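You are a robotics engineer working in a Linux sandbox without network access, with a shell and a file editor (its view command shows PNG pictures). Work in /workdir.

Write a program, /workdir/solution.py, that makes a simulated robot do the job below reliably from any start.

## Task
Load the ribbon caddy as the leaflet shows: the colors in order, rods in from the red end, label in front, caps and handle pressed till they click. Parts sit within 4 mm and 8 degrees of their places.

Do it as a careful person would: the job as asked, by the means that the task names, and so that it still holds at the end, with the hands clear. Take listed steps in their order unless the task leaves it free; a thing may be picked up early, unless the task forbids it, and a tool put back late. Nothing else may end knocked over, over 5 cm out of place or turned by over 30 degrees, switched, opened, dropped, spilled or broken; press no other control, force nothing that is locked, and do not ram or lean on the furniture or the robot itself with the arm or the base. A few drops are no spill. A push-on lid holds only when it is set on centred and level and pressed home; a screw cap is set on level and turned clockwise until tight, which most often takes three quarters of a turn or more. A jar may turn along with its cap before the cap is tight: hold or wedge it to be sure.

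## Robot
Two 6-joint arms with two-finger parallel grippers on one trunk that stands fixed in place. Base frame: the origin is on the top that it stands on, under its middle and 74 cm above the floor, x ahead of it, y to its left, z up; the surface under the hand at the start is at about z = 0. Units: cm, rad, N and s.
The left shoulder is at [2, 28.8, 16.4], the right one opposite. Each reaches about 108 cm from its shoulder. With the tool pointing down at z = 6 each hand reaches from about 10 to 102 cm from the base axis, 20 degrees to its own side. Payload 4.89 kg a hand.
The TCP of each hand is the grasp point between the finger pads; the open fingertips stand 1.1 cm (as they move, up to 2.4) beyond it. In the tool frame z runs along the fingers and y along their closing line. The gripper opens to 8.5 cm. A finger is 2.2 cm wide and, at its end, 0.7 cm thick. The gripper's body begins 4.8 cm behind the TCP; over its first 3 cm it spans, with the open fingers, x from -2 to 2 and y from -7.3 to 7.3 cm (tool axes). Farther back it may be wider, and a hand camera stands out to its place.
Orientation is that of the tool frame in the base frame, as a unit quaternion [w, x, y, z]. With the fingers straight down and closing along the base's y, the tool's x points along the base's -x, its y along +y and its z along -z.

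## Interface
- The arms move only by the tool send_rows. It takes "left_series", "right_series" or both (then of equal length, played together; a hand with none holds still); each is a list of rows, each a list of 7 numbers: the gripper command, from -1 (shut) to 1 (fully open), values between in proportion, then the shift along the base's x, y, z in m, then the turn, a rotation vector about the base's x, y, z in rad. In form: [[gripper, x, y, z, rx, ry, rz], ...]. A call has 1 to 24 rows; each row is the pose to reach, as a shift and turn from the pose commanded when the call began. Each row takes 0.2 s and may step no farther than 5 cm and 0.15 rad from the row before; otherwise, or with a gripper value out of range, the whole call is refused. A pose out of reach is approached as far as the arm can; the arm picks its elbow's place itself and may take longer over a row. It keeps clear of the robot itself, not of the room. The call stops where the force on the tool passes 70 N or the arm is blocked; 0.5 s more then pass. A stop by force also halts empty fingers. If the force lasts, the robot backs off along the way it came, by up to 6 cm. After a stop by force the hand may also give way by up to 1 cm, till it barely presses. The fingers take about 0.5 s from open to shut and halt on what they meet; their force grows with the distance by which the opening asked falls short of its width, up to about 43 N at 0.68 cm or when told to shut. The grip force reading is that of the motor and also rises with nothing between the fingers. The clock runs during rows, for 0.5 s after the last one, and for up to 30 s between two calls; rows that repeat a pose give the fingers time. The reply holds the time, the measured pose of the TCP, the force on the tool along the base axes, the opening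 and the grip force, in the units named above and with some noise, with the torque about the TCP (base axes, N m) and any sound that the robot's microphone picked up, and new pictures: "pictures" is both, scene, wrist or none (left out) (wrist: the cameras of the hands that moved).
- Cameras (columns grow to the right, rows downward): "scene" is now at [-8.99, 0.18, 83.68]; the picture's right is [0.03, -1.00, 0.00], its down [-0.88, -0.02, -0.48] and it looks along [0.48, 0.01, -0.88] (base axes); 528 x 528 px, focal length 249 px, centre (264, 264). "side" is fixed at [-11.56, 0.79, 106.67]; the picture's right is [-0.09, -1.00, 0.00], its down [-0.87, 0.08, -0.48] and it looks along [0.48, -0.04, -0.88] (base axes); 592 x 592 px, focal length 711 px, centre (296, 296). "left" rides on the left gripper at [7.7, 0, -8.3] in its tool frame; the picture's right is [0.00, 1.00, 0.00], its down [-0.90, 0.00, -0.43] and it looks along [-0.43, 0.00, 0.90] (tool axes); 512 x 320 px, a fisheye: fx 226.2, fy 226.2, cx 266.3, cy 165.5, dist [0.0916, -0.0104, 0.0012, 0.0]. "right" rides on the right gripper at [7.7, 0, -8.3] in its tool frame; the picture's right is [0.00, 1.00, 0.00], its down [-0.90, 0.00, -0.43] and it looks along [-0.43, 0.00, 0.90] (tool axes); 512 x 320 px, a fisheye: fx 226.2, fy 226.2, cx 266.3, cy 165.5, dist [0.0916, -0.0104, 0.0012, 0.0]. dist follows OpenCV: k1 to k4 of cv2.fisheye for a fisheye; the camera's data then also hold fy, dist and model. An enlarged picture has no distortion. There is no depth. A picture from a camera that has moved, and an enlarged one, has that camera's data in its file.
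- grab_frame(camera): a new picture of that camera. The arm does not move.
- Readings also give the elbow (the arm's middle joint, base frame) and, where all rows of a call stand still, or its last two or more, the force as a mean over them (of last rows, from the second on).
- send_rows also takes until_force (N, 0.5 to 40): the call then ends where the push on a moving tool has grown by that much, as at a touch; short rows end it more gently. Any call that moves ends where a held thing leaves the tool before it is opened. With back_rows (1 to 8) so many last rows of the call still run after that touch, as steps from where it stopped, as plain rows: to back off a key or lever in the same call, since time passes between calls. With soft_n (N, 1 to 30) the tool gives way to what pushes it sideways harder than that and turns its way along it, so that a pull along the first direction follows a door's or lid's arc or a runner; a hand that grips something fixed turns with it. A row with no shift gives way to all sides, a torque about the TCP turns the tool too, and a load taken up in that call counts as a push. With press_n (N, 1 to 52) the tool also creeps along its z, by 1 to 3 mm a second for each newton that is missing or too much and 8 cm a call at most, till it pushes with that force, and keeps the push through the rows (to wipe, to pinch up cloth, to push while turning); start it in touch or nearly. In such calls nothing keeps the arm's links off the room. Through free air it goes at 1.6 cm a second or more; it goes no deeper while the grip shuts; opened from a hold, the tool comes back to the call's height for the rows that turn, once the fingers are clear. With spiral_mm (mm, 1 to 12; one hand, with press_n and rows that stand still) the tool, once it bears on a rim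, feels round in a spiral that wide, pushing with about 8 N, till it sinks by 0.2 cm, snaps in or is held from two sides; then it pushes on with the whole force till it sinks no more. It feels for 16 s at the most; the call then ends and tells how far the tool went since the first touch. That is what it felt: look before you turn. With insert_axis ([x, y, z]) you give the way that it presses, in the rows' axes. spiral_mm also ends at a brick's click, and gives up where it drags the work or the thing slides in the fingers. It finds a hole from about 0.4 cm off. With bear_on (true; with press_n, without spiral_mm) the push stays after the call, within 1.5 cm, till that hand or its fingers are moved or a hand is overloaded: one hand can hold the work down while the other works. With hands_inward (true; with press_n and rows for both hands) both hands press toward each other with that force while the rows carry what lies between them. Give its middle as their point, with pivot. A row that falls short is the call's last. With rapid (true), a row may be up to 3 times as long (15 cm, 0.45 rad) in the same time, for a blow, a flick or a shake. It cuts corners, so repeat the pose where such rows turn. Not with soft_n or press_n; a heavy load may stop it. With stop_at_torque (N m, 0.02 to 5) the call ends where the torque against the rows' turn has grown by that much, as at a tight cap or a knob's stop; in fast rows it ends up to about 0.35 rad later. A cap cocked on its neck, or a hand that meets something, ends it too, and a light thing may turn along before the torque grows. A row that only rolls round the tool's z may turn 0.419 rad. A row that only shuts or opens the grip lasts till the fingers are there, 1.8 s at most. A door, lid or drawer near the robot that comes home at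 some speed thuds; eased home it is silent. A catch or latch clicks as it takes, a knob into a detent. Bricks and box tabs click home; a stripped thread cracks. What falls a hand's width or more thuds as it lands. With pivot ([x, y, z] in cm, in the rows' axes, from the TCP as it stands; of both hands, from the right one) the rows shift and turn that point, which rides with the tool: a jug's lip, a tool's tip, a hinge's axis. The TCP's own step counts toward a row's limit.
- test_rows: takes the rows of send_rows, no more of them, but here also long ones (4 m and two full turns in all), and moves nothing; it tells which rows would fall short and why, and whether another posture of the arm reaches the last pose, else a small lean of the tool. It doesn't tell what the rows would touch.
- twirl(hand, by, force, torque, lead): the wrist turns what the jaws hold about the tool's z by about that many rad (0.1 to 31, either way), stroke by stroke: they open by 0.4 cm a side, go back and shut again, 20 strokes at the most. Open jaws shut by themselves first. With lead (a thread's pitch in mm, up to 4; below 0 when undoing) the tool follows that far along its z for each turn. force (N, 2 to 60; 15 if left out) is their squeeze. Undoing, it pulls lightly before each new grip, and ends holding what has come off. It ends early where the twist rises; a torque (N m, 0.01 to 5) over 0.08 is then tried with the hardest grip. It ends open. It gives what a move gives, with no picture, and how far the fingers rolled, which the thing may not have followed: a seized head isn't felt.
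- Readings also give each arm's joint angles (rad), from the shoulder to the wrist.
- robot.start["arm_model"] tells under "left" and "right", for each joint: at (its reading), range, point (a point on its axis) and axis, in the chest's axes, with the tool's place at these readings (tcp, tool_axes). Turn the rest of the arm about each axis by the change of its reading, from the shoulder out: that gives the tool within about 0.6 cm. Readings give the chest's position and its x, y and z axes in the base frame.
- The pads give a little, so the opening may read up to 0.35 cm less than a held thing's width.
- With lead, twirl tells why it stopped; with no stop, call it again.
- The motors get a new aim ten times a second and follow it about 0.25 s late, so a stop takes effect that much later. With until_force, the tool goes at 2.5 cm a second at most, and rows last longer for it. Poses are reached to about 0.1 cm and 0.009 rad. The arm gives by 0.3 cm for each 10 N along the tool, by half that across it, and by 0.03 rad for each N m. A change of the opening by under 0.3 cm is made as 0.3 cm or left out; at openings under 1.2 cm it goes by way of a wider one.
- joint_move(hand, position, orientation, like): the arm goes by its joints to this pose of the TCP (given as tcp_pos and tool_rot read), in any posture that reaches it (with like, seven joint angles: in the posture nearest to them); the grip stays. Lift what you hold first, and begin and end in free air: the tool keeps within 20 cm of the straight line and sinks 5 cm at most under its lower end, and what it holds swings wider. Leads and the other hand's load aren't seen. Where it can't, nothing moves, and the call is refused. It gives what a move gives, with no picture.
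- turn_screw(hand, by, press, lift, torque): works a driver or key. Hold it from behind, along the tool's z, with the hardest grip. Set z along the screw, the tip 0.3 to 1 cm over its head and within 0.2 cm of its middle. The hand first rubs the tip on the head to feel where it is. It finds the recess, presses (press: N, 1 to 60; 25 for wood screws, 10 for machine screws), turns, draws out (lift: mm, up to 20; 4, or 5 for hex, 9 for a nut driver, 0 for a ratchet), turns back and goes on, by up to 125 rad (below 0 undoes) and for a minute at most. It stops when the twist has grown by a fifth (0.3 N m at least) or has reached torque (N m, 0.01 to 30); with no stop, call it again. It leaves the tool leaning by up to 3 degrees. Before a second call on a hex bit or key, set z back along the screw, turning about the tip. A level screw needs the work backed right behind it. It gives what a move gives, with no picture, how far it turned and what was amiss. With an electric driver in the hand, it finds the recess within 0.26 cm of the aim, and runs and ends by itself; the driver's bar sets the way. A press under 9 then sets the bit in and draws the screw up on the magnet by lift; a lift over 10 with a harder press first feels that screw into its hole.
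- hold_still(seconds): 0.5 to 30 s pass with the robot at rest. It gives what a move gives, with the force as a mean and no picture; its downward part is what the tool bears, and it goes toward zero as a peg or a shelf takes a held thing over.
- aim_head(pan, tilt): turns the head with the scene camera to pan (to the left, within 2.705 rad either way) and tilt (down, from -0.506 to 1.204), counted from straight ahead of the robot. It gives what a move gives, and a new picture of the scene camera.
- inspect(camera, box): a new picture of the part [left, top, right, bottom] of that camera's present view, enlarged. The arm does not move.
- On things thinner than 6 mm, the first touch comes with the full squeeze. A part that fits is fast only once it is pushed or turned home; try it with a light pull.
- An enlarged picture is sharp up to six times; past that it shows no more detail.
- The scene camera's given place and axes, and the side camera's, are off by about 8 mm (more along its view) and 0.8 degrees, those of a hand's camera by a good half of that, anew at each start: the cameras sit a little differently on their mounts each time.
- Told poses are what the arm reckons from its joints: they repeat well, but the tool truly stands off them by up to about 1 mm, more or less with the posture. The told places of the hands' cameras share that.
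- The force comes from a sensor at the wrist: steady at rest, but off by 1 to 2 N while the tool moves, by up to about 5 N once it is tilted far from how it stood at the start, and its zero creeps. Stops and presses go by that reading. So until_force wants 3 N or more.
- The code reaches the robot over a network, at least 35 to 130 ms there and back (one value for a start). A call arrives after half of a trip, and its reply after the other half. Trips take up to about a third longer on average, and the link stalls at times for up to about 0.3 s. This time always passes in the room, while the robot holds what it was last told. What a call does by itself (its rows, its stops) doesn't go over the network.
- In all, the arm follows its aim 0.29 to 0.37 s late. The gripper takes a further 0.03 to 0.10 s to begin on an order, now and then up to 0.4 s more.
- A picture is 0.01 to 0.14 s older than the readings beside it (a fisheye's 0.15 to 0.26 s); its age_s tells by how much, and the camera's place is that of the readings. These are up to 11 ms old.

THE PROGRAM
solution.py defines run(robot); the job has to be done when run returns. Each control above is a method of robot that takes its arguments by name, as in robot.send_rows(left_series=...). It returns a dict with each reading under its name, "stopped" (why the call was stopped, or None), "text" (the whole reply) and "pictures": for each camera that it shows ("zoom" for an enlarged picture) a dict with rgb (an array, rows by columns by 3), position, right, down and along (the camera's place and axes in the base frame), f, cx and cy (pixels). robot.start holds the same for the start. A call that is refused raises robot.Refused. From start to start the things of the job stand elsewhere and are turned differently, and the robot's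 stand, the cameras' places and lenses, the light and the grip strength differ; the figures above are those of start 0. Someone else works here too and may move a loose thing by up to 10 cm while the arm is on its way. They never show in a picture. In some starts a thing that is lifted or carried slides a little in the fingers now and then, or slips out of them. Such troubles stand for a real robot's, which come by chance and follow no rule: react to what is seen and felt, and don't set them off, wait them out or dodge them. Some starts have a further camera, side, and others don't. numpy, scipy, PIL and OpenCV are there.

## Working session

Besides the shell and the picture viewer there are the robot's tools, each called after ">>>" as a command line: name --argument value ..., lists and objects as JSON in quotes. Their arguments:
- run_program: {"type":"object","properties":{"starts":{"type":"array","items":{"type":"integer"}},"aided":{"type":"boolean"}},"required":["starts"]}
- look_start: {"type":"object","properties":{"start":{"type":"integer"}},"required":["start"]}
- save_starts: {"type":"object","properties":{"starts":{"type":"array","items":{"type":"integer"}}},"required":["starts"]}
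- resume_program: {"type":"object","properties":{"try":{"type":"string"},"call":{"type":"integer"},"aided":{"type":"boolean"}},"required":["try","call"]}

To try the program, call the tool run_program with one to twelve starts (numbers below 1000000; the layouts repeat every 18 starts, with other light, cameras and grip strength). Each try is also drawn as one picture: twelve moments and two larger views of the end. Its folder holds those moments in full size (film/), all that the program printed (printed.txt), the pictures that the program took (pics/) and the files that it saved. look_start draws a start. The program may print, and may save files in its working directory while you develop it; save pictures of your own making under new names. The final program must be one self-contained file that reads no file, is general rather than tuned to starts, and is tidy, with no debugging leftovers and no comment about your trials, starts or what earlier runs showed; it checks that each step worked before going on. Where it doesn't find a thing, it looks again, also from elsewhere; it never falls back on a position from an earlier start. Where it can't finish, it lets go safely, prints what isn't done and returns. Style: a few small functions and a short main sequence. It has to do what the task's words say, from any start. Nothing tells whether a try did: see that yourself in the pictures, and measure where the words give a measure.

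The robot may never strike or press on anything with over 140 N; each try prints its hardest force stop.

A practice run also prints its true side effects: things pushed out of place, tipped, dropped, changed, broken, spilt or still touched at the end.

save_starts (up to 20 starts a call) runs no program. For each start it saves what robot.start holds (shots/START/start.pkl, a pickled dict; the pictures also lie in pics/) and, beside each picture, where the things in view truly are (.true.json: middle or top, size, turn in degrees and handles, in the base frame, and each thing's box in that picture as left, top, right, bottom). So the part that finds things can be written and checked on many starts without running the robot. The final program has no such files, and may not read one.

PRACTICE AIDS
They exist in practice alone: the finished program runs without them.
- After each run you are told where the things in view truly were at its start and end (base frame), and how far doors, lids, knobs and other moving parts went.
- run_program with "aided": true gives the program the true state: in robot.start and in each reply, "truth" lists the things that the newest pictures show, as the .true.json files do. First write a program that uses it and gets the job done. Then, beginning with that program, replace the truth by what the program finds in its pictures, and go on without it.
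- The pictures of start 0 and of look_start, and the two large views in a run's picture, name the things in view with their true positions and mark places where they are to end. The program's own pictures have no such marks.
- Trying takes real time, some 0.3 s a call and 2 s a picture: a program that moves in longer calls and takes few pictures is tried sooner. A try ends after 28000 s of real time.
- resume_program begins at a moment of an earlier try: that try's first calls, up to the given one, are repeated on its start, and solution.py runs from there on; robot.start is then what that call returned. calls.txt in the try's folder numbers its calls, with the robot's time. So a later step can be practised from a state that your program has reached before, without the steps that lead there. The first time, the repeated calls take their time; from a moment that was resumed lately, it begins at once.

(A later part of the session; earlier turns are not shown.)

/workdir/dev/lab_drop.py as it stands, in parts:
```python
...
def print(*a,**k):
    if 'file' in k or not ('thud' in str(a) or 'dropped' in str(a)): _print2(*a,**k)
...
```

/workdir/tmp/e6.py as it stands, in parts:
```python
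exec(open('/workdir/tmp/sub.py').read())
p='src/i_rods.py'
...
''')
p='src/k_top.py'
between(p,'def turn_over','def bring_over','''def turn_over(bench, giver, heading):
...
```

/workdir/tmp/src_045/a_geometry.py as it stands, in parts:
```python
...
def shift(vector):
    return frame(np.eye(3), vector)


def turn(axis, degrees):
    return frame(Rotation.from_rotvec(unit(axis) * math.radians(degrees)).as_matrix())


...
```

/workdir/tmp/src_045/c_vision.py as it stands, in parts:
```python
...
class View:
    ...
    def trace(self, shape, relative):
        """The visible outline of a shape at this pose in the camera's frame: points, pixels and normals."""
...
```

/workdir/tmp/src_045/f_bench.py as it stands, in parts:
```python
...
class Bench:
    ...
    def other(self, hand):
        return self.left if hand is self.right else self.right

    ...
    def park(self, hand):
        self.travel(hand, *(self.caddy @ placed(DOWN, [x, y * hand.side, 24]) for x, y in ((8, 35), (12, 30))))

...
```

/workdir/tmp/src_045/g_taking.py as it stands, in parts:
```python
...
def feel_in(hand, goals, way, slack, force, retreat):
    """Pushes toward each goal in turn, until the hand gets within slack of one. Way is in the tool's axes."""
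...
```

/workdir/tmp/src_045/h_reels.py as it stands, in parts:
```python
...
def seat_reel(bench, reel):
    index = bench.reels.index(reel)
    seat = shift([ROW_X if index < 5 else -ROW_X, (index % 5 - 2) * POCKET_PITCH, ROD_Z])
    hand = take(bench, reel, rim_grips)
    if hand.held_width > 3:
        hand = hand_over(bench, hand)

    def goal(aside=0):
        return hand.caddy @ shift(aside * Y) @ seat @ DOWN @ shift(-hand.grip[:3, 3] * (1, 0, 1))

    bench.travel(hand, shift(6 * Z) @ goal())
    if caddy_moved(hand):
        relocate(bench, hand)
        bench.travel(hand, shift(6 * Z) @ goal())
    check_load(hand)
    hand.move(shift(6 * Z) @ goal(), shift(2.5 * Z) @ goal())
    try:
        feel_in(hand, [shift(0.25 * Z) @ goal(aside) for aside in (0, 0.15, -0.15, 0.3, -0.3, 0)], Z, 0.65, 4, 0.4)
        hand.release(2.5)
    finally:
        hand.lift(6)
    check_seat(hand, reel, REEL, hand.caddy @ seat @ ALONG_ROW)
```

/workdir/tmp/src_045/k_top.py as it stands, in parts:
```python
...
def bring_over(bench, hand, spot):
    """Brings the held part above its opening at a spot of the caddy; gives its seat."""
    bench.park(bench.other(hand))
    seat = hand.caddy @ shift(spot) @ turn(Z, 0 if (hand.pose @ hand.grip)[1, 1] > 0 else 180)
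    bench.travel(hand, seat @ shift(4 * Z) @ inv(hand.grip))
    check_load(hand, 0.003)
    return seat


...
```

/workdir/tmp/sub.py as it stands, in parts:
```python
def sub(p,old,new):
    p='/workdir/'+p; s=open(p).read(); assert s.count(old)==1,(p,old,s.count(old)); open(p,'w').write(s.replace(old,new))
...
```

```bash
cd /workdir; cat tmp/hist.py tmp/v.py; for s in 199 206 208; do echo "--- $s"; grep -B3 -A6 "Trying" runs/045_start$s/trace.txt | cut -c1-150; done
```

```text
# how the true poses changed from view to view
exec(open('/workdir/dev/load.py').read())
L=load(sys.argv[1]); lo,hi=(int(sys.argv[2]),int(sys.argv[3])) if len(sys.argv)>2 else (0,9999)
last={}
for i,d in enumerate(L['views']):
    out=[]; seen={}
    for t in d['truth'] or []:
        n=t['name'].replace(' satin reel','').replace('red headed ','').replace('white rod ','').replace('caddy ',''); seen[n]=seen.get(n,0)+1; n+=str(seen[n]) if n in('rod','cap') else ''
        now=(t['centre'],t['tilt'],t['yaw'])
        if n in last and (norm(np.subtract(now[0],last[n][0]))>0.25 or abs(now[1]-last[n][1])>3): out.append('%s %s t%d y%d'%(n,now[0],now[1],now[2]))
        if n not in last or norm(np.subtract(now[0],last[n][0]))>0.25 or abs(now[1]-last[n][1])>3: last[n]=now
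    if lo<=d['call']<=hi: print(i,d['call'],d['tag'],d['cam'][0],d['tools'][d['cam']][:3,3].round(1) if d['cam']!='scene' else '',*out[:4])
exec(open('/workdir/dev/load.py').read())
L=load(sys.argv[1]); V=L['views']; idx=eval(sys.argv[2]) if len(sys.argv)>2 else range(len(V))
ims=[]
for i in idx:
    im=cv2.resize(np.ascontiguousarray(V[i]['rgb'][:,:,::-1]),(480,480),interpolation=cv2.INTER_AREA); cv2.putText(im,'%d %s %s'%(i,V[i]['tag'],V[i]['cam']),(4,16),0,.5,(0,255,0),1); ims.append(im)
while len(ims)%3: ims.append(ims[0]*0)
cv2.imwrite('tmp/a.png',np.vstack([np.hstack(ims[k:k+3]) for k in range(0,len(ims),3)]))
print(len(V),V[0]['rgb'].shape)
--- 199
[106] seat 0.72 0.16
[106] == yellow reel call 106 t 217
[112] push left take left 1.53 F [ 0.7 -0.2  1.3]
[113] Trying again: the left hand met something on its way to the yellow reel.
[121] caddy 0.81 [-0.02  0.01  0.  ] 0.01
[132] push left take left 0.06 F [ 0.7 -0.2  0.2]
[134] shut left 4.96 40.7
[138] load left moved [ 0.03 -0.04  0.  ] [0.12 0.01 0.02] at [ 0.02 -0.04  1.63]
[141] push right pass_on left -0.00 F [-0.5  1.1  0.2]
[142] shut right 1.8 41.5
--- 206
[192] seat 0.77 0.19
[192] == purple reel call 192 t 372
[198] push right take left 1.51 F [-0.9  0.5  1.7]
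[199] Trying again: the right hand met something on its way to the purple reel.
[206] caddy 0.81 [ 0.02 -0.    0.  ] -0.04
[217] push right take left -0.03 F [0.3 0.3 0.2]
[219] shut right 4.98 36.7
[223] load right moved [-0.05 -0.08  0.02] [-0.22  0.03  0.1 ] at [-0.04 -0.08  1.52]
[226] push left pass_on left 0.02 F [1.5 0.  0.1]
[227] shut left 1.79 36.6
--- 208
[191] seat 0.77 0.17
[191] == purple reel call 191 t 354
[197] push right take left 1.48 F [1.  0.8 1.8]
[198] Trying again: the right hand met something on its way to the purple reel.
[205] caddy 0.81 [0.01 0.   0.  ] 0.01
[216] push right take left -0.02 F [0.4 0.4 0.3]
[218] shut right 5.0 42.0
[222] load right moved [-0.05  0.   -0.03] [ 0.58 -0.02  0.16] at [0.03 0.   1.5 ]
[225] push left pass_on left -0.07 F [ 0.9  0.  -1.9]
[226] shut left 1.8 42.9
```

```bash
cd /workdir && for s in 200 204 201; do echo "--- $s"; grep -B9 -A3 "Trying" runs/045_start$s/trace.txt | cut -c1-150; done
```

```text
--- 200
[153] shut left 1.79 31.3
[158] caddy 0.81 [-0.02  0.01 -0.  ] -0.01
[159] load left moved [0.04 0.01 0.66] [-0.44 18.52 -0.03] at [0.11 0.01 4.13]
[162] push left feel_in left 0.57 F [-0.1  0.5  1.9]
[165] seat 0.73 0.18
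[165] == blue reel call 165 t 314
[171] push left take left -0.07 F [ 0.9 -0.1  0.5]
[173] shut left 4.97 30.1
[176]   [176] stopped stopped in row 9 (left hand): the held thing left the tool; the commanded pose is now the measured one
[176] Trying again: the left hand was stopped: stopped in row 9 (left hand): the held thing left the tool; the commanded pose is now the measured one.
[177] shut left 0.0 24.1
[185] caddy 0.78 [0.01 0.01 0.  ] -0.02
[196] push left take left -0.06 F [ 0.9 -0.2  0.2]
--
[205] push right pass_on left 0.01 F [-0.3 -1.5 -2. ]
[206] shut right 1.79 30.9
[211] caddy 0.73 [ 0.01 -0.02  0.  ] 0.02
[212] load right moved [ 0.08  0.   -0.37] [-0.61 21.8  -0.11] at [0.13 0.   3.11]
[215] push right feel_in left 0.73 F [-0.5 -0.1 -0.1]
[218] seat 0.72 0.26
[218] == purple reel call 218 t 400
[224] push right take left 0.02 F [0.2 0.2 0.9]
[226] shut right 0.0 25.3
[228] Trying again: the right hand missed the purple reel.
[235] caddy 0.78 [ 0.02 -0.02  0.  ] 0.02
[246] push right take left 0.01 F [ 0.5 -0.4  0.5]
[248] shut right 5.01 30.4
--
[256] shut left 1.79 30.5
[261] caddy 0.80 [-0.03  0.04  0.  ] -0.03
[262] load left moved [ 0.09  0.04 -0.01] [-0.46  0.02 -0.02] at [0.09 0.04 3.35]
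[265] push left feel_in left 1.36 F [ 0.  -0.1  1. ]
[267] push left feel_in left 1.38 F [ 0.8 -0.7  1.1]
[269] push left feel_in left 1.62 F [ 0.7  1.2 -0.3]
[271] push left feel_in left 1.60 F [ 1.5 -2.6 -1. ]
[273] push left feel_in left 1.84 F [ 0.7  1.  -0.1]
[275] push left feel_in left 1.36 F [0.1 0.7 1.3]
[276] Trying again: the purple reel does not go in.
[277] shut left 1.79 30.4
[284] caddy 0.79 [0.01 0.   0.  ] -0.01
[289] caddy 0.80 [-0.02  0.02  0.  ] -0.01
--
[397] push right feel_in left 1.86 F [ 0.3 -0.9 -0.4]
[399] push right feel_in left 2.01 F [ 0.2 -0.6  0.9]
[401] push right feel_in left 0.70 F [-0.5 -0.3  1.4]
[404] seat 0.43 0.25
[404] seat 0.74 0.26
[404] == pink reel call 404 t 683
[410] push right take left 0.01 F [ 0.  -0.2  1.1]
[412] shut right 5.01 31.1
[415]   [415] stopped stopped in row 21 (right hand): the held thing left the tool; the commanded pose is now the measured one
[415] Trying again: the right hand was stopped: stopped in row 21 (right hand): the held thing left the tool; the commanded pose is now the measured o
[416] shut right 0.0 25.1
[424] caddy 0.77 [-0.04 -0.1   0.  ] 0.15
[435] push right take left 0.04 F [-0.2 -0.8  0.8]
--- 204
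[183] shut right 1.8 40.6
[188] caddy 0.81 [-0.   -0.05  0.  ] -0.01
[189] load right moved [ 0.09  0.02 -0.19] [-0.09 -0.   -0.05] at [0.09 0.02 3.25]
[192] push right feel_in left 1.58 F [-0.6 -0.3 -0.5]
[194] push right feel_in left 1.86 F [-0.4 -0.5  1.7]
[196] push right feel_in left 1.61 F [-0.2  0.1 -0.3]
[198] push right feel_in left 1.85 F [ 0.1 -0.2  1.2]
[200] push right feel_in left 1.85 F [0.5 0.  1.2]
[202] push right feel_in left 1.63 F [-0.4 -0.4 -0.2]
[203] Trying again: the blue reel does not go in.
[204] shut right 1.8 40.7
[211] caddy 0.82 [ 0.01 -0.03 -0.  ] -0.01
[216] caddy 0.82 [0.04 0.01 0.  ] 0.01
--
[231] shut right 5.0 41.1
[235] load right moved [ 0.07 -0.05  0.34] [-0.25  0.29  0.19] at [ 0.14 -0.05  1.84]
[238] push left pass_on left 0.05 F [ 0.3 -2.4 -0.2]
[239] shut left 1.8 40.4
[244] caddy 0.78 [-0.    0.04  0.  ] 0.01
[245] load left moved [0.1  0.05 0.29] [-0.15 18.06 -0.7 ] at [0.13 0.05 3.76]
[248] push left feel_in left 0.72 F [-1.   0.3  0.2]
[251] seat 0.48 0.17
[251] == brown reel call 251 t 462
[251] Trying again: there is no free way to grip the brown reel.
[258] caddy 0.82 [ 0.02 -0.01  0.  ] -0.01
[287] push left take left 0.16 F [ 1.   1.1 -1.2]
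[289] shut left 4.95 40.6
--- 201
[0] == stock call 0 t 0
[78] missing []
[78] == black reel call 78 t 173
[84] push right take left -0.04 F [ 0.  -0.1  0.7]
[86] shut right 5.01 42.9
[90] load right moved [-0.09  0.04  0.02] [0.68 0.05 0.16] at [-0.04  0.04  1.5 ]
[93] push left pass_on left 0.06 F [-1.9  0.8  0. ]
[94] shut left 1.8 42.7
[96] Trying again: the left hand finds no free way.
[97] shut left 1.8 43.2
[105] caddy 0.80 [-0.01 -0.    0.  ] -0.01
[110] caddy 0.77 [-0.  0.  0.] 0.00
```

```bash
cd /workdir && cat > tmp/st.py <<'EOF'
import glob,re,collections,sys
C=collections.Counter()
for f in sorted(sum((glob.glob('/workdir/runs/%s_*/trace.txt'%k) for k in sys.argv[1:]),[])):
    txt=open(f).read()
    for seg in re.split(r'\n\[\d+\] == ',txt):
        name=seg.split(' call')[0]
        P=re.findall(r'push (\w+) feel_in left ([-\d.]+)',seg)
        if 'reel' in name:
            C[len(P)]+=1
            if len(P)>2: print(f.split('/')[-2],name,P[0][0],[p[1] for p in P], re.findall(r'load \w+ moved (\[.*?\] \[.*?\])',seg)[-1:])
print(sorted(C.items()))
EOF
python3 tmp/st.py 041 042 045
```

```text
042_start110 orange reel left ['1.63', '1.57', '1.65', '1.83', '1.93', '0.53'] ['[ 0.13 -0.01 -0.07] [-1.05 -0.02 -0.27]']
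042_start111 black reel left ['1.63', '1.59', '1.68', '1.91', '1.81', '0.57'] ['[ 0.1  -0.05 -0.06] [0.2  0.04 0.37]']
042_start111 red reel right ['1.57', '1.74', '0.45'] ['[ 0.05 -0.06 -0.06] [-0.5  -0.    0.51]']
042_start113 black reel left ['1.59', '1.80', '1.67', '1.91', '1.84', '0.60'] ['[0.05 0.05 0.05] [-0.26 -0.05  0.28]']
045_start198 brown reel right ['1.56', '1.73', '0.49'] ['[ 0.03  0.05 -0.15] [-0.29 -0.03 -0.4 ]']
045_start199 green reel left ['1.74', '1.99', '0.69'] ['[ 0.01  0.01 -0.07] [-0.62  0.01 -0.06]']
045_start200 purple reel left ['1.36', '1.38', '1.62', '1.60', '1.84', '1.36', '0.78'] ['[ 0.08 -0.03  0.63] [-0.22  4.61 -0.09]']
045_start200 orange reel left ['1.68', '1.88', '0.70'] ['[0.07 0.02 0.08] [-1.02 -0.01  0.05]']
045_start200 red reel right ['1.86', '2.01', '0.70'] ['[ 0.03  0.01 -0.37] [-0.29 14.02  0.1 ]']
045_start201 green reel left ['1.64', '1.64', '0.58'] ['[0.05 0.03 0.04] [-0.29  0.01  0.17]']
045_start204 yellow reel right ['1.66', '1.81', '0.60'] ['[ 0.12  0.05 -0.3 ] [-0.26 -0.11 -0.2 ]']
045_start204 blue reel right ['1.58', '1.86', '1.61', '1.85', '1.85', '1.63', '0.64'] ['[ 0.01 -0.03 -0.06] [ 0.9  -0.04  0.34]']
045_start204 brown reel right ['1.71', '1.86', '0.68'] ['[0.06 0.05 0.01] [-0.33  0.    0.22]']
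045_start205 black reel left ['1.52', '1.67', '0.51'] ['[-0.01  0.06  0.09] [-1.63  0.11 -0.22]']
045_start208 white reel right ['1.71', '1.63', '0.51'] ['[ 0.1   0.03 -0.17] [-0.69  0.01  0.04]']
045_start209 brown reel right ['1.64', '1.69', '0.48'] ['[ 0.08  0.   -0.23] [ 0.27 -0.01  0.19]']
[(0, 80), (1, 182), (2, 2), (3, 11), (6, 3), (7, 2)]
```

```bash
cd /workdir && cat > tmp/e1.py <<'EOF'
exec(open('/workdir/tmp/sub.py').read())
sub('src/h_reels.py','''        feel_in(hand, [shift(0.25 * Z) @ goal(aside) for aside in (0, 0.15, -0.15, 0.3, -0.3, 0)], Z, 0.65, 4, 0.4)
''','''        asides = (0, -0.08, 0.08, -0.16, 0.16, -0.28, 0.28, 0)
        feel_in(hand, [shift(0.25 * Z) @ goal(aside) for aside in asides], Z, 0.65, 4, 0.4)
''')
sub('src/k_top.py','''    """Brings the held part above its opening at a spot of the caddy; gives its seat."""
    bench.park(bench.other(hand))
    seat = hand.caddy @ shift(spot) @ turn(Z, 0 if (hand.pose @ hand.grip)[1, 1] > 0 else 180)
''','''    """Brings the held part above its opening at a spot of the caddy, facing as it lay; gives its seat."""
    bench.park(bench.other(hand))
    seat = hand.caddy @ shift(spot) @ turn(Z, 0 if (hand.picked_at @ hand.grip)[1, 1] > 0 else 180)
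''')
EOF
python3 tmp/e1.py; ./build.sh dev/full.py
```

```text
(no output)
```

>>> run_program --starts '[210,211,212,213,214,215,229,238,240,247,252,265]' --aided false

```text
start 210: the program ran to its end; ended at 1052 s after 614 calls; force stops 0; side effects: none; picture: runs/046_start210/film.png
truly, at the start (base frame, cm): purple satin reel middle [34.1, -13.8, 1.7], turned -81.0 degrees; blue satin reel middle [33.0, 19.3, 1.7], turned -90.0 degrees; green satin reel middle [24.3, -28.0, 1.7], turned 96.0 degrees; yellow satin reel middle [42.0, 18.8, 1.7], turned -90.0 degrees; black satin reel middle [44.2, -14.4, 1.7], turned 166.0 degrees; white satin reel middle [26.3, 36.3, 1.3], turned 51.0 degrees; pink satin reel middle [44.3, -22.1, 1.7], turned -96.0 degrees; red satin reel middle [16.6, 26.2, 1.4], turned -92.0 degrees; orange satin reel middle [34.2, -23.8, 1.7], turned -170.0 degrees; brown satin reel middle [41.3, 26.5, 1.7], turned 76.0 degrees; red headed rod middle [23.6, 2.1, 2.4], turned -180.0 degrees; red headed rod middle [20.0, 2.1, 2.4], turned -180.0 degrees; caddy label middle [23.0, -15.2, 2.8], turned -90.0 degrees; white rod cap middle [23.0, 17.3, 1.6], turned -90.0 degrees; white rod cap middle [23.0, 21.8, 1.6], turned -90.0 degrees; caddy handle middle [44.7, 2.3, 1.5], turned -90.0 degrees
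truly, at the end (base frame, cm): purple satin reel middle [38.4, 9.4, 4.6], turned 1.0 degrees; blue satin reel middle [38.4, 6.0, 4.6], turned -179.0 degrees; green satin reel middle [38.5, 2.7, 4.6], turned 1.0 degrees; yellow satin reel middle [38.5, -0.5, 4.6], turned -179.0 degrees; black satin reel middle [38.5, -3.8, 4.6], turned -179.0 degrees; white satin reel middle [30.8, 9.3, 4.6], turned 1.0 degrees; pink satin reel middle [30.8, 5.9, 4.6], turned 1.0 degrees; red satin reel middle [30.9, 2.7, 4.6], turned 0.0 degrees; orange satin reel middle [30.9, -0.7, 4.6], turned -179.0 degrees; brown satin reel middle [30.9, -3.9, 4.6], turned 1.0 degrees; red headed rod middle [38.5, 2.5, 4.5], turned -180.0 degrees; red headed rod middle [30.9, 2.4, 4.5], turned -179.0 degrees; caddy label middle [26.8, 2.6, 2.9], turned -90.0 degrees; white rod cap middle [38.4, 13.5, 4.5], turned -180.0 degrees; white rod cap middle [30.8, 13.4, 4.5], turned -179.0 degrees; caddy handle middle [34.7, 2.7, 10.7], turned -89.0 degrees
yellow reel [124] Trying again: the right hand finds no free way.
label [607]   [607] stopped stopped in row 3 (right hand): it sank and bears again, or is held from two sides; the commanded pose is now the measured one
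clicks 3

start 211: the program ran to its end; ended at 1186 s after 673 calls; force stops 0; side effects: none; picture: runs/046_start211/film.png
truly, at the start (base frame, cm): purple satin reel middle [33.0, -24.7, 1.7], turned -90.0 degrees; blue satin reel middle [35.3, 8.5, 1.7], turned -171.0 degrees; green satin reel middle [17.4, -35.0, 1.5], turned -78.0 degrees; yellow satin reel middle [45.1, 10.7, 1.7], turned -95.0 degrees; black satin reel middle [42.0, -24.2, 1.7], turned -90.0 degrees; white satin reel middle [32.5, 16.3, 1.7], turned -21.0 degrees; pink satin reel middle [42.4, -40.5, 1.5], turned -63.0 degrees; red satin reel middle [44.1, 21.2, 1.7], turned -52.0 degrees; orange satin reel middle [40.6, -32.3, 1.7], turned 67.0 degrees; brown satin reel middle [17.0, 25.6, 1.3], turned 22.0 degrees; red headed rod middle [23.6, -7.9, 2.4], turned -180.0 degrees; red headed rod middle [20.0, -7.9, 2.4], turned -180.0 degrees; caddy label middle [23.0, -25.2, 2.8], turned -90.0 degrees; white rod cap middle [23.0, 7.3, 1.6], turned -90.0 degrees; white rod cap middle [23.0, 11.8, 1.6], turned -90.0 degrees; caddy handle middle [47.7, -8.2, 0.8], turned -93.0 degrees
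truly, at the end (base frame, cm): purple satin reel middle [38.3, -0.2, 4.6], turned 1.0 degrees; blue satin reel middle [38.3, -3.6, 4.6], turned -179.0 degrees; green satin reel middle [38.4, -6.9, 4.6], turned -179.0 degrees; yellow satin reel middle [38.4, -10.2, 4.6], turned -179.0 degrees; black satin reel middle [38.5, -13.5, 4.6], turned 1.0 degrees; white satin reel middle [30.7, -0.3, 4.6], turned 1.0 degrees; pink satin reel middle [30.7, -3.7, 4.6], turned 1.0 degrees; red satin reel middle [30.8, -7.0, 4.6], turned 1.0 degrees; orange satin reel middle [30.8, -10.3, 4.6], turned 1.0 degrees; brown satin reel middle [30.9, -13.6, 4.6], turned 1.0 degrees; red headed rod middle [38.3, -7.1, 4.5], turned -179.0 degrees; red headed rod middle [30.9, -7.2, 4.5], turned -179.0 degrees; caddy label middle [26.8, -7.1, 2.9], turned -89.0 degrees; white rod cap middle [38.2, 3.9, 4.5], turned -179.0 degrees; white rod cap middle [30.7, 3.8, 4.5], turned -179.0 degrees; caddy handle middle [34.6, -6.9, 10.7], turned -89.0 degrees
label [666]   [666] stopped stopped in row 3 (right hand): it sank and bears again, or is held from two sides; the commanded pose is now the measured one
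clicks 3

start 212: the program ran to its end; ended at 1041 s after 598 calls; force stops 0; side effects: none; picture: runs/046_start212/film.png
truly, at the start (base frame, cm): purple satin reel middle [29.5, -14.6, 1.7], turned -31.0 degrees; blue satin reel middle [33.0, 19.3, 1.7], turned -90.0 degrees; green satin reel middle [23.6, -22.5, 1.7], turned 0.0 degrees; yellow satin reel middle [43.6, 21.5, 1.7], turned 8.0 degrees; black satin reel middle [40.7, -17.8, 1.7], turned 0.0 degrees; white satin reel middle [36.1, 32.9, 1.7], turned 105.0 degrees; pink satin reel middle [39.9, -31.2, 1.4], turned 176.0 degrees; red satin reel middle [43.7, 31.6, 1.7], turned -109.0 degrees; orange satin reel middle [48.1, -27.0, 1.4], turned 109.0 degrees; brown satin reel middle [19.5, 33.2, 1.7], turned 64.0 degrees; red headed rod middle [23.6, 2.1, 2.4], turned -180.0 degrees; red headed rod middle [20.0, 2.1, 2.4], turned -180.0 degrees; caddy label middle [23.0, -15.2, 2.8], turned -90.0 degrees; white rod cap middle [23.0, 17.3, 1.6], turned -90.0 degrees; white rod cap middle [23.0, 21.8, 1.6], turned -90.0 degrees; caddy handle middle [44.7, 2.3, 1.5], turned -90.0 degrees
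truly, at the end (base frame, cm): purple satin reel middle [38.5, 9.1, 4.6], turned 0.0 degrees; blue satin reel middle [38.5, 5.7, 4.6], turned -180.0 degrees; green satin reel middle [38.5, 2.5, 4.6], turned 0.0 degrees; yellow satin reel middle [38.5, -0.9, 4.6], turned 0.0 degrees; black satin reel middle [38.6, -4.1, 4.6], turned 0.0 degrees; white satin reel middle [30.9, 9.0, 4.6], turned -180.0 degrees; pink satin reel middle [30.9, 5.6, 4.6], turned -180.0 degrees; red satin reel middle [30.9, 2.4, 4.6], turned -180.0 degrees; orange satin reel middle [30.9, -0.9, 4.6], turned -180.0 degrees; brown satin reel middle [31.0, -4.3, 4.6], turned -180.0 degrees; red headed rod middle [38.5, 2.2, 4.5], turned -180.0 degrees; red headed rod middle [30.9, 2.2, 4.5], turned -180.0 degrees; caddy label middle [26.9, 2.3, 2.9], turned -89.0 degrees; white rod cap middle [38.5, 13.2, 4.5], turned -180.0 degrees; white rod cap middle [30.9, 13.2, 4.5], turned -180.0 degrees; caddy handle middle [34.7, 2.4, 10.7], turned -90.0 degrees
label [591]   [591] stopped stopped in row 3 (right hand): it sank and bears again, or is held from two sides; the commanded pose is now the measured one
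clicks 3

start 213: the program ran to its end; ended at 1054 s after 642 calls; force stops 0; side effects: none; picture: runs/046_start213/film.png
truly, at the start (base frame, cm): purple satin reel middle [31.3, -12.4, 1.7], turned 69.0 degrees; blue satin reel middle [30.2, 19.9, 1.7], turned 55.0 degrees; green satin reel middle [16.5, -29.0, 1.3], turned -116.0 degrees; yellow satin reel middle [43.2, 23.9, 1.7], turned 3.0 degrees; black satin reel middle [42.9, -17.2, 1.7], turned 27.0 degrees; white satin reel middle [34.2, 29.8, 1.7], turned -15.0 degrees; pink satin reel middle [34.3, -31.6, 1.4], turned 79.0 degrees; red satin reel middle [45.5, 36.2, 1.4], turned 153.0 degrees; orange satin reel middle [58.1, -25.5, 0.9], turned -49.0 degrees; brown satin reel middle [21.6, 32.3, 1.7], turned -81.0 degrees; red headed rod middle [23.6, 2.1, 2.4], turned -180.0 degrees; red headed rod middle [20.0, 2.1, 2.4], turned -180.0 degrees; caddy label middle [23.0, -15.2, 2.8], turned -90.0 degrees; white rod cap middle [23.0, 17.3, 1.6], turned -90.0 degrees; white rod cap middle [23.0, 21.8, 1.6], turned -90.0 degrees; caddy handle middle [44.7, 2.3, 1.5], turned -90.0 degrees
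truly, at the end (base frame, cm): purple satin reel middle [38.3, 8.9, 4.6], turned 0.0 degrees; blue satin reel middle [38.3, 5.6, 4.6], turned 0.0 degrees; green satin reel middle [38.3, 2.3, 4.6], turned 0.0 degrees; yellow satin reel middle [38.4, -1.0, 4.6], turned 0.0 degrees; black satin reel middle [38.4, -4.2, 4.6], turned 0.0 degrees; white satin reel middle [30.7, 9.0, 4.6], turned 0.0 degrees; pink satin reel middle [30.7, 5.6, 4.6], turned -180.0 degrees; red satin reel middle [30.8, 2.3, 4.6], turned -180.0 degrees; orange satin reel middle [30.8, -1.0, 4.6], turned 0.0 degrees; brown satin reel middle [30.8, -4.3, 4.6], turned 0.0 degrees; red headed rod middle [38.4, 2.1, 4.5], turned 180.0 degrees; red headed rod middle [30.8, 2.1, 4.5], turned -180.0 degrees; caddy label middle [26.7, 2.3, 2.9], turned -90.0 degrees; white rod cap middle [38.4, 13.1, 4.5], turned 180.0 degrees; white rod cap middle [30.8, 13.1, 4.5], turned -180.0 degrees; caddy handle middle [34.6, 2.3, 10.7], turned -90.0 degrees
label [635]   [635] stopped stopped in row 3 (right hand): it sank and bears again, or is held from two sides; the commanded pose is now the measured one
clicks 3

start 214: the program ran to its end; ended at 1077 s after 618 calls; force stops 0; side effects: none; picture: runs/046_start214/film.png
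truly, at the start (base frame, cm): purple satin reel middle [32.4, -18.1, 1.7], turned -102.0 degrees; blue satin reel middle [32.7, 17.8, 1.7], turned -70.0 degrees; green satin reel middle [20.6, -29.1, 1.7], turned -87.0 degrees; yellow satin reel middle [44.3, 20.6, 1.7], turned 59.0 degrees; black satin reel middle [42.0, -14.2, 1.7], turned -90.0 degrees; white satin reel middle [32.0, 32.8, 1.7], turned 39.0 degrees; pink satin reel middle [47.6, -25.3, 1.5], turned -88.0 degrees; red satin reel middle [40.9, 33.8, 1.7], turned 52.0 degrees; orange satin reel middle [40.4, -21.3, 1.7], turned 166.0 degrees; brown satin reel middle [16.4, 19.7, 1.3], turned 120.0 degrees; red headed rod middle [23.6, 2.1, 2.4], turned -180.0 degrees; red headed rod middle [20.0, 2.1, 2.4], turned -180.0 degrees; caddy label middle [23.0, -15.2, 2.8], turned -90.0 degrees; white rod cap middle [23.0, 17.3, 1.6], turned -90.0 degrees; white rod cap middle [24.4, 23.0, 1.6], turned -29.0 degrees; caddy handle middle [44.7, 2.3, 1.5], turned -90.0 degrees
truly, at the end (base frame, cm): purple satin reel middle [38.5, 8.8, 4.6], turned 0.0 degrees; blue satin reel middle [38.5, 5.5, 4.6], turned 0.0 degrees; green satin reel middle [38.5, 2.2, 4.6], turned -180.0 degrees; yellow satin reel middle [38.5, -1.0, 4.6], turned 0.0 degrees; black satin reel middle [38.6, -4.3, 4.6], turned 0.0 degrees; white satin reel middle [30.9, 8.8, 4.6], turned 0.0 degrees; pink satin reel middle [30.9, 5.5, 4.6], turned 0.0 degrees; red satin reel middle [30.9, 2.2, 4.6], turned 0.0 degrees; orange satin reel middle [30.9, -1.1, 4.6], turned -180.0 degrees; brown satin reel middle [31.0, -4.4, 4.6], turned 0.0 degrees; red headed rod middle [38.5, 2.0, 4.5], turned -180.0 degrees; red headed rod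 middle [31.0, 2.0, 4.5], turned -180.0 degrees; caddy label middle [26.9, 2.2, 2.9], turned -90.0 degrees; white rod cap middle [30.9, 13.0, 4.5], turned -180.0 degrees; white rod cap middle [38.4, 13.0, 4.5], turned -180.0 degrees; caddy handle middle [34.7, 2.2, 10.7], turned -90.0 degrees
yellow reel [124] Trying again: the right hand finds no free way.
handle [577]   [577] stopped stopped in row 3 (right hand): it sank and bears again, or is held from two sides; the commanded pose is now the measured one
label [611]   [611] stopped stopped in row 3 (right hand): it sank and bears again, or is held from two sides; the commanded pose is now the measured one
clicks 3

start 215: the program ran to its end; ended at 993 s after 605 calls; force stops 0; side effects: none; picture: runs/046_start215/film.png
truly, at the start (base frame, cm): purple satin reel middle [33.0, -14.7, 1.7], turned -90.0 degrees; blue satin reel middle [30.8, 21.0, 1.7], turned -156.0 degrees; green satin reel middle [22.4, -30.5, 1.5], turned -135.0 degrees; yellow satin reel middle [42.0, 18.8, 1.7], turned -90.0 degrees; black satin reel middle [39.7, -12.0, 1.7], turned -98.0 degrees; white satin reel middle [32.6, 34.2, 1.7], turned 149.0 degrees; pink satin reel middle [48.5, -24.3, 1.4], turned 177.0 degrees; red satin reel middle [47.7, 33.2, 1.4], turned -4.0 degrees; orange satin reel middle [32.1, -22.1, 1.7], turned 7.0 degrees; brown satin reel middle [44.1, 26.0, 1.7], turned 17.0 degrees; red headed rod middle [23.6, 2.1, 2.4], turned -180.0 degrees; red headed rod middle [20.0, 2.1, 2.4], turned -180.0 degrees; caddy label middle [23.0, -15.2, 2.8], turned -90.0 degrees; white rod cap middle [23.0, 17.3, 1.6], turned -90.0 degrees; white rod cap middle [23.0, 21.8, 1.6], turned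 -90.0 degrees; caddy handle middle [44.7, 2.3, 1.5], turned -90.0 degrees
truly, at the end (base frame, cm): purple satin reel middle [37.9, 9.0, 4.6], turned 2.0 degrees; blue satin reel middle [38.0, 5.8, 4.6], turned -178.0 degrees; green satin reel middle [38.2, 2.5, 4.6], turned 2.0 degrees; yellow satin reel middle [38.3, -0.8, 4.6], turned -178.0 degrees; black satin reel middle [38.4, -4.1, 4.6], turned 2.0 degrees; white satin reel middle [30.3, 8.8, 4.6], turned -178.0 degrees; pink satin reel middle [30.4, 5.4, 4.6], turned -178.0 degrees; red satin reel middle [30.6, 2.2, 4.6], turned 2.0 degrees; orange satin reel middle [30.7, -1.1, 4.6], turned 2.0 degrees; brown satin reel middle [30.8, -4.3, 4.6], turned 2.0 degrees; red headed rod middle [38.1, 2.3, 4.5], turned -178.0 degrees; red headed rod middle [30.6, 2.0, 4.5], turned -178.0 degrees; caddy label middle [26.6, 2.0, 2.9], turned -88.0 degrees; white rod cap middle [37.7, 13.3, 4.5], turned -178.0 degrees; white rod cap middle [30.2, 13.0, 4.5], turned -178.0 degrees; caddy handle middle [34.4, 2.3, 10.7], turned -88.0 degrees
clicks 3

start 229: the program ran to its end; ended at 1062 s after 622 calls; force stops 0; side effects: none; picture: runs/046_start229/film.png
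truly, at the start (base frame, cm): purple satin reel middle [33.0, -24.7, 1.7], turned -90.0 degrees; blue satin reel middle [35.3, 8.5, 1.7], turned -171.0 degrees; green satin reel middle [17.4, -35.0, 1.5], turned -78.0 degrees; yellow satin reel middle [45.1, 10.7, 1.7], turned -95.0 degrees; black satin reel middle [42.0, -24.2, 1.7], turned -90.0 degrees; white satin reel middle [32.5, 16.3, 1.7], turned -21.0 degrees; pink satin reel middle [42.4, -40.5, 1.5], turned -63.0 degrees; red satin reel middle [44.1, 21.2, 1.7], turned -52.0 degrees; orange satin reel middle [40.6, -32.3, 1.7], turned 67.0 degrees; brown satin reel middle [17.0, 25.6, 1.3], turned 22.0 degrees; red headed rod middle [23.6, -7.9, 2.4], turned -180.0 degrees; red headed rod middle [20.0, -7.9, 2.4], turned -180.0 degrees; caddy label middle [23.0, -25.2, 2.8], turned -90.0 degrees; white rod cap middle [23.0, 7.3, 1.6], turned -90.0 degrees; white rod cap middle [23.0, 11.8, 1.6], turned -90.0 degrees; caddy handle middle [47.7, -8.2, 0.8], turned -93.0 degrees
truly, at the end (base frame, cm): purple satin reel middle [38.3, -1.0, 4.6], turned 0.0 degrees; blue satin reel middle [38.4, -4.4, 4.6], turned -180.0 degrees; green satin reel middle [38.4, -7.6, 4.6], turned -180.0 degrees; yellow satin reel middle [38.4, -10.9, 4.6], turned -180.0 degrees; black satin reel middle [38.4, -14.2, 4.6], turned 0.0 degrees; white satin reel middle [30.7, -1.1, 4.6], turned 0.0 degrees; pink satin reel middle [30.8, -4.3, 4.6], turned 0.0 degrees; red satin reel middle [30.8, -7.7, 4.6], turned 0.0 degrees; orange satin reel middle [30.8, -10.9, 4.6], turned 0.0 degrees; brown satin reel middle [30.8, -14.2, 4.6], turned -180.0 degrees; red headed rod middle [38.3, -7.8, 4.5], turned 180.0 degrees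; red headed rod middle [30.8, -7.9, 4.5], turned -180.0 degrees; caddy label middle [26.7, -7.7, 2.9], turned -90.0 degrees; white rod cap middle [38.3, 3.2, 4.5], turned 180.0 degrees; white rod cap middle [30.8, 3.2, 4.5], turned -180.0 degrees; caddy handle middle [34.6, -7.6, 10.7], turned -90.0 degrees
label [615]   [615] stopped stopped in row 3 (right hand): it sank and bears again, or is held from two sides; the commanded pose is now the measured one
clicks 3

start 238: the program ran to its end; ended at 1042 s after 651 calls; force stops 0; side effects: none; picture: runs/046_start238/film.png
truly, at the start (base frame, cm): purple satin reel middle [26.0, -14.3, 1.7], turned -177.0 degrees; blue satin reel middle [25.4, 19.1, 1.7], turned 23.0 degrees; green satin reel middle [15.3, -26.2, 1.7], turned 45.0 degrees; yellow satin reel middle [33.6, 19.0, 1.7], turned -55.0 degrees; black satin reel middle [35.9, -18.1, 1.7], turned 33.0 degrees; white satin reel middle [33.8, 28.8, 1.7], turned -98.0 degrees; pink satin reel middle [41.1, -26.7, 1.7], turned 91.0 degrees; red satin reel middle [41.6, 34.5, 1.5], turned -101.0 degrees; orange satin reel middle [23.7, -22.9, 1.7], turned -48.0 degrees; brown satin reel middle [16.0, 33.8, 1.7], turned 14.0 degrees; red headed rod middle [18.6, 2.1, 2.4], turned -180.0 degrees; red headed rod middle [15.0, 2.1, 2.4], turned -180.0 degrees; caddy label middle [18.0, -15.2, 2.8], turned -90.0 degrees; white rod cap middle [18.0, 17.3, 1.6], turned -90.0 degrees; white rod cap middle [16.4, 23.3, 1.6], turned -172.0 degrees; caddy handle middle [39.7, 2.3, 1.5], turned -90.0 degrees
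truly, at the end (base frame, cm): purple satin reel middle [33.4, 9.3, 4.6], turned -180.0 degrees; blue satin reel middle [33.4, 5.9, 4.6], turned 0.0 degrees; green satin reel middle [33.4, 2.6, 4.6], turned -180.0 degrees; yellow satin reel middle [33.4, -0.7, 4.6], turned 0.0 degrees; black satin reel middle [33.4, -3.9, 4.6], turned 0.0 degrees; white satin reel middle [25.8, 9.2, 4.6], turned -180.0 degrees; pink satin reel middle [25.8, 5.9, 4.6], turned -180.0 degrees; red satin reel middle [25.8, 2.5, 4.6], turned -180.0 degrees; orange satin reel middle [25.8, -0.7, 4.6], turned 0.0 degrees; brown satin reel middle [25.8, -4.0, 4.6], turned -180.0 degrees; red headed rod middle [33.4, 2.4, 4.5], turned 180.0 degrees; red headed rod middle [25.8, 2.4, 4.5], turned -180.0 degrees; caddy label middle [21.8, 2.5, 2.9], turned -90.0 degrees; white rod cap middle [33.4, 13.4, 4.5], turned 180.0 degrees; white rod cap middle [25.8, 13.4, 4.5], turned -180.0 degrees; caddy handle middle [29.6, 2.6, 10.7], turned -90.0 degrees
label [644]   [644] stopped stopped in row 3 (right hand): it sank and bears again, or is held from two sides; the commanded pose is now the measured one
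clicks 3

start 240: the program ran to its end; ended at 1041 s after 599 calls; force stops 0; side effects: none; picture: runs/046_start240/film.png
truly, at the start (base frame, cm): purple satin reel middle [31.5, -8.6, 1.7], turned 94.0 degrees; blue satin reel middle [31.2, 31.5, 1.7], turned 147.0 degrees; green satin reel middle [17.2, -15.3, 1.4], turned 79.0 degrees; yellow satin reel middle [42.0, 28.8, 1.7], turned -90.0 degrees; black satin reel middle [42.7, -6.7, 1.7], turned -109.0 degrees; white satin reel middle [31.0, 41.1, 1.7], turned 65.0 degrees; pink satin reel middle [46.0, -15.1, 1.7], turned 169.0 degrees; red satin reel middle [41.6, 37.2, 1.7], turned -143.0 degrees; orange satin reel middle [31.4, -20.1, 1.6], turned 93.0 degrees; brown satin reel middle [19.9, 41.8, 1.7], turned -176.0 degrees; red headed rod middle [23.6, 12.1, 2.4], turned -180.0 degrees; red headed rod middle [20.0, 12.1, 2.4], turned -180.0 degrees; caddy label middle [23.0, -5.2, 2.8], turned -90.0 degrees; white rod cap middle [24.5, 28.5, 1.6], turned 57.0 degrees; white rod cap middle [24.7, 33.3, 1.6], turned -150.0 degrees; caddy handle middle [44.7, 12.3, 1.5], turned -90.0 degrees
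truly, at the end (base frame, cm): purple satin reel middle [38.3, 19.0, 4.6], turned 180.0 degrees; blue satin reel middle [38.3, 15.7, 4.6], turned 180.0 degrees; green satin reel middle [38.3, 12.4, 4.6], turned 180.0 degrees; yellow satin reel middle [38.3, 9.1, 4.6], turned 180.0 degrees; black satin reel middle [38.3, 5.8, 4.6], turned 0.0 degrees; white satin reel middle [30.7, 19.1, 4.6], turned 0.0 degrees; pink satin reel middle [30.7, 15.7, 4.6], turned 180.0 degrees; red satin reel middle [30.7, 12.4, 4.6], turned 180.0 degrees; orange satin reel middle [30.7, 9.1, 4.6], turned 180.0 degrees; brown satin reel middle [30.7, 5.9, 4.6], turned 0.0 degrees; red headed rod middle [38.2, 12.2, 4.5], turned 180.0 degrees; red headed rod middle [30.6, 12.2, 4.5], turned 180.0 degrees; caddy label middle [23.0, -5.2, 2.8], turned -90.0 degrees; white rod cap middle [25.5, 28.3, 1.8], turned -168.0 degrees; white rod cap middle [38.3, 23.2, 4.5], turned 180.0 degrees; caddy handle middle [44.7, 12.3, 1.5], turned -90.0 degrees
brown reel [218] Trying again: there is no free way to grip the brown reel.
cap1 [502]   [502] sound [('heard', 'thud')]
cap1 [502]   [502] stopped stopped in row 21 (left hand): the held thing left the tool; the commanded pose is now the measured one
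cap1 [503] Trying again: the left hand was stopped: stopped in row 21 (left hand): the held thing left the tool; the commanded pose is now the measured one.
cap1 [526] Trying again: there is no free way to grip the cap.
cap1 [541] Trying again: there is no free way to grip the cap.
cap1 [556] Trying again: there is no free way to grip the cap.
cap1 [571] Trying again: there is no free way to grip the cap.
cap1 [586] Trying again: there is no free way to grip the cap.
cap1 [595] Stopped: a step failed six times. Not done: cap, handle, label.
clicks 1

start 247: the program ran to its end; ended at 1106 s after 624 calls; force stops 0; side effects: none; picture: runs/046_start247/film.png
truly, at the start (base frame, cm): purple satin reel middle [33.0, -24.7, 1.7], turned -90.0 degrees; blue satin reel middle [35.3, 8.5, 1.7], turned -171.0 degrees; green satin reel middle [17.4, -35.0, 1.5], turned -78.0 degrees; yellow satin reel middle [45.1, 10.7, 1.7], turned -95.0 degrees; black satin reel middle [42.0, -24.2, 1.7], turned -90.0 degrees; white satin reel middle [32.5, 16.3, 1.7], turned -21.0 degrees; pink satin reel middle [42.4, -40.5, 1.5], turned -63.0 degrees; red satin reel middle [44.1, 21.2, 1.7], turned -52.0 degrees; orange satin reel middle [40.6, -32.3, 1.7], turned 67.0 degrees; brown satin reel middle [17.0, 25.6, 1.3], turned 22.0 degrees; red headed rod middle [23.6, -7.9, 2.4], turned -180.0 degrees; red headed rod middle [20.0, -7.9, 2.4], turned -180.0 degrees; caddy label middle [23.0, -25.2, 2.8], turned -90.0 degrees; white rod cap middle [23.0, 7.3, 1.6], turned -90.0 degrees; white rod cap middle [23.0, 11.8, 1.6], turned -90.0 degrees; caddy handle middle [47.7, -8.2, 0.8], turned -93.0 degrees
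truly, at the end (base frame, cm): purple satin reel middle [38.5, -1.0, 4.6], turned 1.0 degrees; blue satin reel middle [38.5, -4.4, 4.6], turned -179.0 degrees; green satin reel middle [38.6, -7.6, 4.6], turned -179.0 degrees; yellow satin reel middle [38.6, -11.0, 4.6], turned -179.0 degrees; black satin reel middle [38.7, -14.3, 4.6], turned 1.0 degrees; white satin reel middle [30.9, -1.1, 4.6], turned 1.0 degrees; pink satin reel middle [30.9, -4.5, 4.6], turned 1.0 degrees; red satin reel middle [31.0, -7.8, 4.6], turned 1.0 degrees; orange satin reel middle [31.0, -11.1, 4.6], turned 1.0 degrees; brown satin reel middle [31.1, -14.4, 4.6], turned -179.0 degrees; red headed rod middle [38.5, -7.9, 4.5], turned -179.0 degrees; red headed rod middle [30.9, -8.0, 4.5], turned -179.0 degrees; caddy label middle [27.0, -7.8, 2.9], turned -89.0 degrees; white rod cap middle [38.4, 3.1, 4.5], turned -179.0 degrees; white rod cap middle [30.8, 3.0, 4.5], turned -179.0 degrees; caddy handle middle [34.8, -7.7, 10.7], turned -89.0 degrees
clicks 3

start 252: the program ran to its end; ended at 1059 s after 597 calls; force stops 0; side effects: none; picture: runs/046_start252/film.png
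truly, at the start (base frame, cm): purple satin reel middle [28.0, -19.7, 1.7], turned -90.0 degrees; blue satin reel middle [29.0, 15.3, 1.7], turned 73.0 degrees; green satin reel middle [30.9, -34.4, 1.7], turned 121.0 degrees; yellow satin reel middle [37.0, 13.8, 1.7], turned -90.0 degrees; black satin reel middle [39.3, -22.6, 1.7], turned 45.0 degrees; white satin reel middle [14.7, 28.5, 1.7], turned 116.0 degrees; pink satin reel middle [40.7, -31.3, 1.7], turned -138.0 degrees; red satin reel middle [36.6, 30.7, 1.4], turned -134.0 degrees; orange satin reel middle [25.4, -26.2, 1.7], turned -87.0 degrees; brown satin reel middle [43.3, 22.6, 1.4], turned -172.0 degrees; red headed rod middle [18.6, -2.9, 2.4], turned -180.0 degrees; red headed rod middle [15.0, -2.9, 2.4], turned -180.0 degrees; caddy label middle [18.0, -20.2, 2.8], turned -90.0 degrees; white rod cap middle [18.0, 12.3, 1.6], turned -90.0 degrees; white rod cap middle [17.0, 17.0, 1.6], turned 149.0 degrees; caddy handle middle [39.7, -2.7, 1.5], turned -90.0 degrees
truly, at the end (base frame, cm): purple satin reel middle [33.3, 4.0, 4.6], turned 0.0 degrees; blue satin reel middle [33.3, 0.6, 4.6], turned 0.0 degrees; green satin reel middle [33.3, -2.7, 4.6], turned -180.0 degrees; yellow satin reel middle [33.4, -5.9, 4.6], turned -180.0 degrees; black satin reel middle [33.4, -9.2, 4.6], turned 0.0 degrees; white satin reel middle [25.7, 3.9, 4.6], turned 0.0 degrees; pink satin reel middle [25.7, 0.6, 4.6], turned -180.0 degrees; red satin reel middle [25.7, -2.6, 4.6], turned -180.0 degrees; orange satin reel middle [25.8, -6.0, 4.6], turned 0.0 degrees; brown satin reel middle [25.8, -9.3, 4.6], turned -180.0 degrees; red headed rod middle [33.3, -2.9, 4.5], turned -180.0 degrees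; red headed rod middle [25.8, -2.9, 4.5], turned -180.0 degrees; caddy label middle [21.7, -2.7, 2.9], turned -90.0 degrees; white rod cap middle [33.3, 8.2, 4.5], turned -180.0 degrees; white rod cap middle [25.8, 8.1, 4.5], turned 0.0 degrees; caddy handle middle [29.5, -2.6, 10.7], turned -90.0 degrees
label [590]   [590] stopped stopped in row 3 (right hand): it sank and bears again, or is held from two sides; the commanded pose is now the measured one
clicks 3

start 265: the program ran to its end; ended at 1131 s after 656 calls; force stops 0; side effects: none; picture: runs/046_start265/film.png
truly, at the start (base frame, cm): purple satin reel middle [33.0, -24.7, 1.7], turned -90.0 degrees; blue satin reel middle [35.3, 8.5, 1.7], turned -171.0 degrees; green satin reel middle [17.4, -35.0, 1.5], turned -78.0 degrees; yellow satin reel middle [45.1, 10.7, 1.7], turned -95.0 degrees; black satin reel middle [42.0, -24.2, 1.7], turned -90.0 degrees; white satin reel middle [32.5, 16.3, 1.7], turned -21.0 degrees; pink satin reel middle [42.4, -40.5, 1.5], turned -63.0 degrees; red satin reel middle [44.1, 21.2, 1.7], turned -52.0 degrees; orange satin reel middle [40.6, -32.3, 1.7], turned 67.0 degrees; brown satin reel middle [17.0, 25.6, 1.3], turned 22.0 degrees; red headed rod middle [23.6, -7.9, 2.4], turned -180.0 degrees; red headed rod middle [20.0, -7.9, 2.4], turned -180.0 degrees; caddy label middle [23.0, -25.2, 2.8], turned -90.0 degrees; white rod cap middle [23.0, 7.3, 1.6], turned -90.0 degrees; white rod cap middle [23.0, 11.8, 1.6], turned -90.0 degrees; caddy handle middle [47.7, -8.2, 0.8], turned -93.0 degrees
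truly, at the end (base frame, cm): purple satin reel middle [38.6, -1.2, 4.6], turned 0.0 degrees; blue satin reel middle [38.6, -4.5, 4.6], turned 180.0 degrees; green satin reel middle [38.5, -7.8, 4.6], turned 180.0 degrees; yellow satin reel middle [38.5, -11.1, 4.6], turned 180.0 degrees; black satin reel middle [38.5, -14.4, 4.6], turned 0.0 degrees; white satin reel middle [31.0, -1.1, 4.6], turned 0.0 degrees; pink satin reel middle [31.0, -4.5, 4.6], turned 0.0 degrees; red satin reel middle [30.9, -7.7, 4.6], turned 0.0 degrees; orange satin reel middle [30.9, -11.1, 4.6], turned 0.0 degrees; brown satin reel middle [30.9, -14.3, 4.6], turned 180.0 degrees; red headed rod middle [38.5, -8.0, 4.5], turned 180.0 degrees; red headed rod middle [31.0, -8.0, 4.5], turned 180.0 degrees; caddy label middle [27.0, -7.7, 2.9], turned -90.0 degrees; white rod cap middle [38.5, 3.0, 4.5], turned 180.0 degrees; white rod cap middle [31.0, 3.0, 4.5], turned 180.0 degrees; caddy handle middle [34.7, -7.8, 10.7], turned -90.0 degrees
black reel [89]   [89] stopped stopped in row 6 (right hand): the held thing left the tool; the commanded pose is now the measured one
black reel [89] Trying again: the right hand was stopped: stopped in row 6 (right hand): the held thing left the tool; the commanded pose is now the measured one.
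green reel [185] Trying again: the left hand finds no free way.
clicks 3
```

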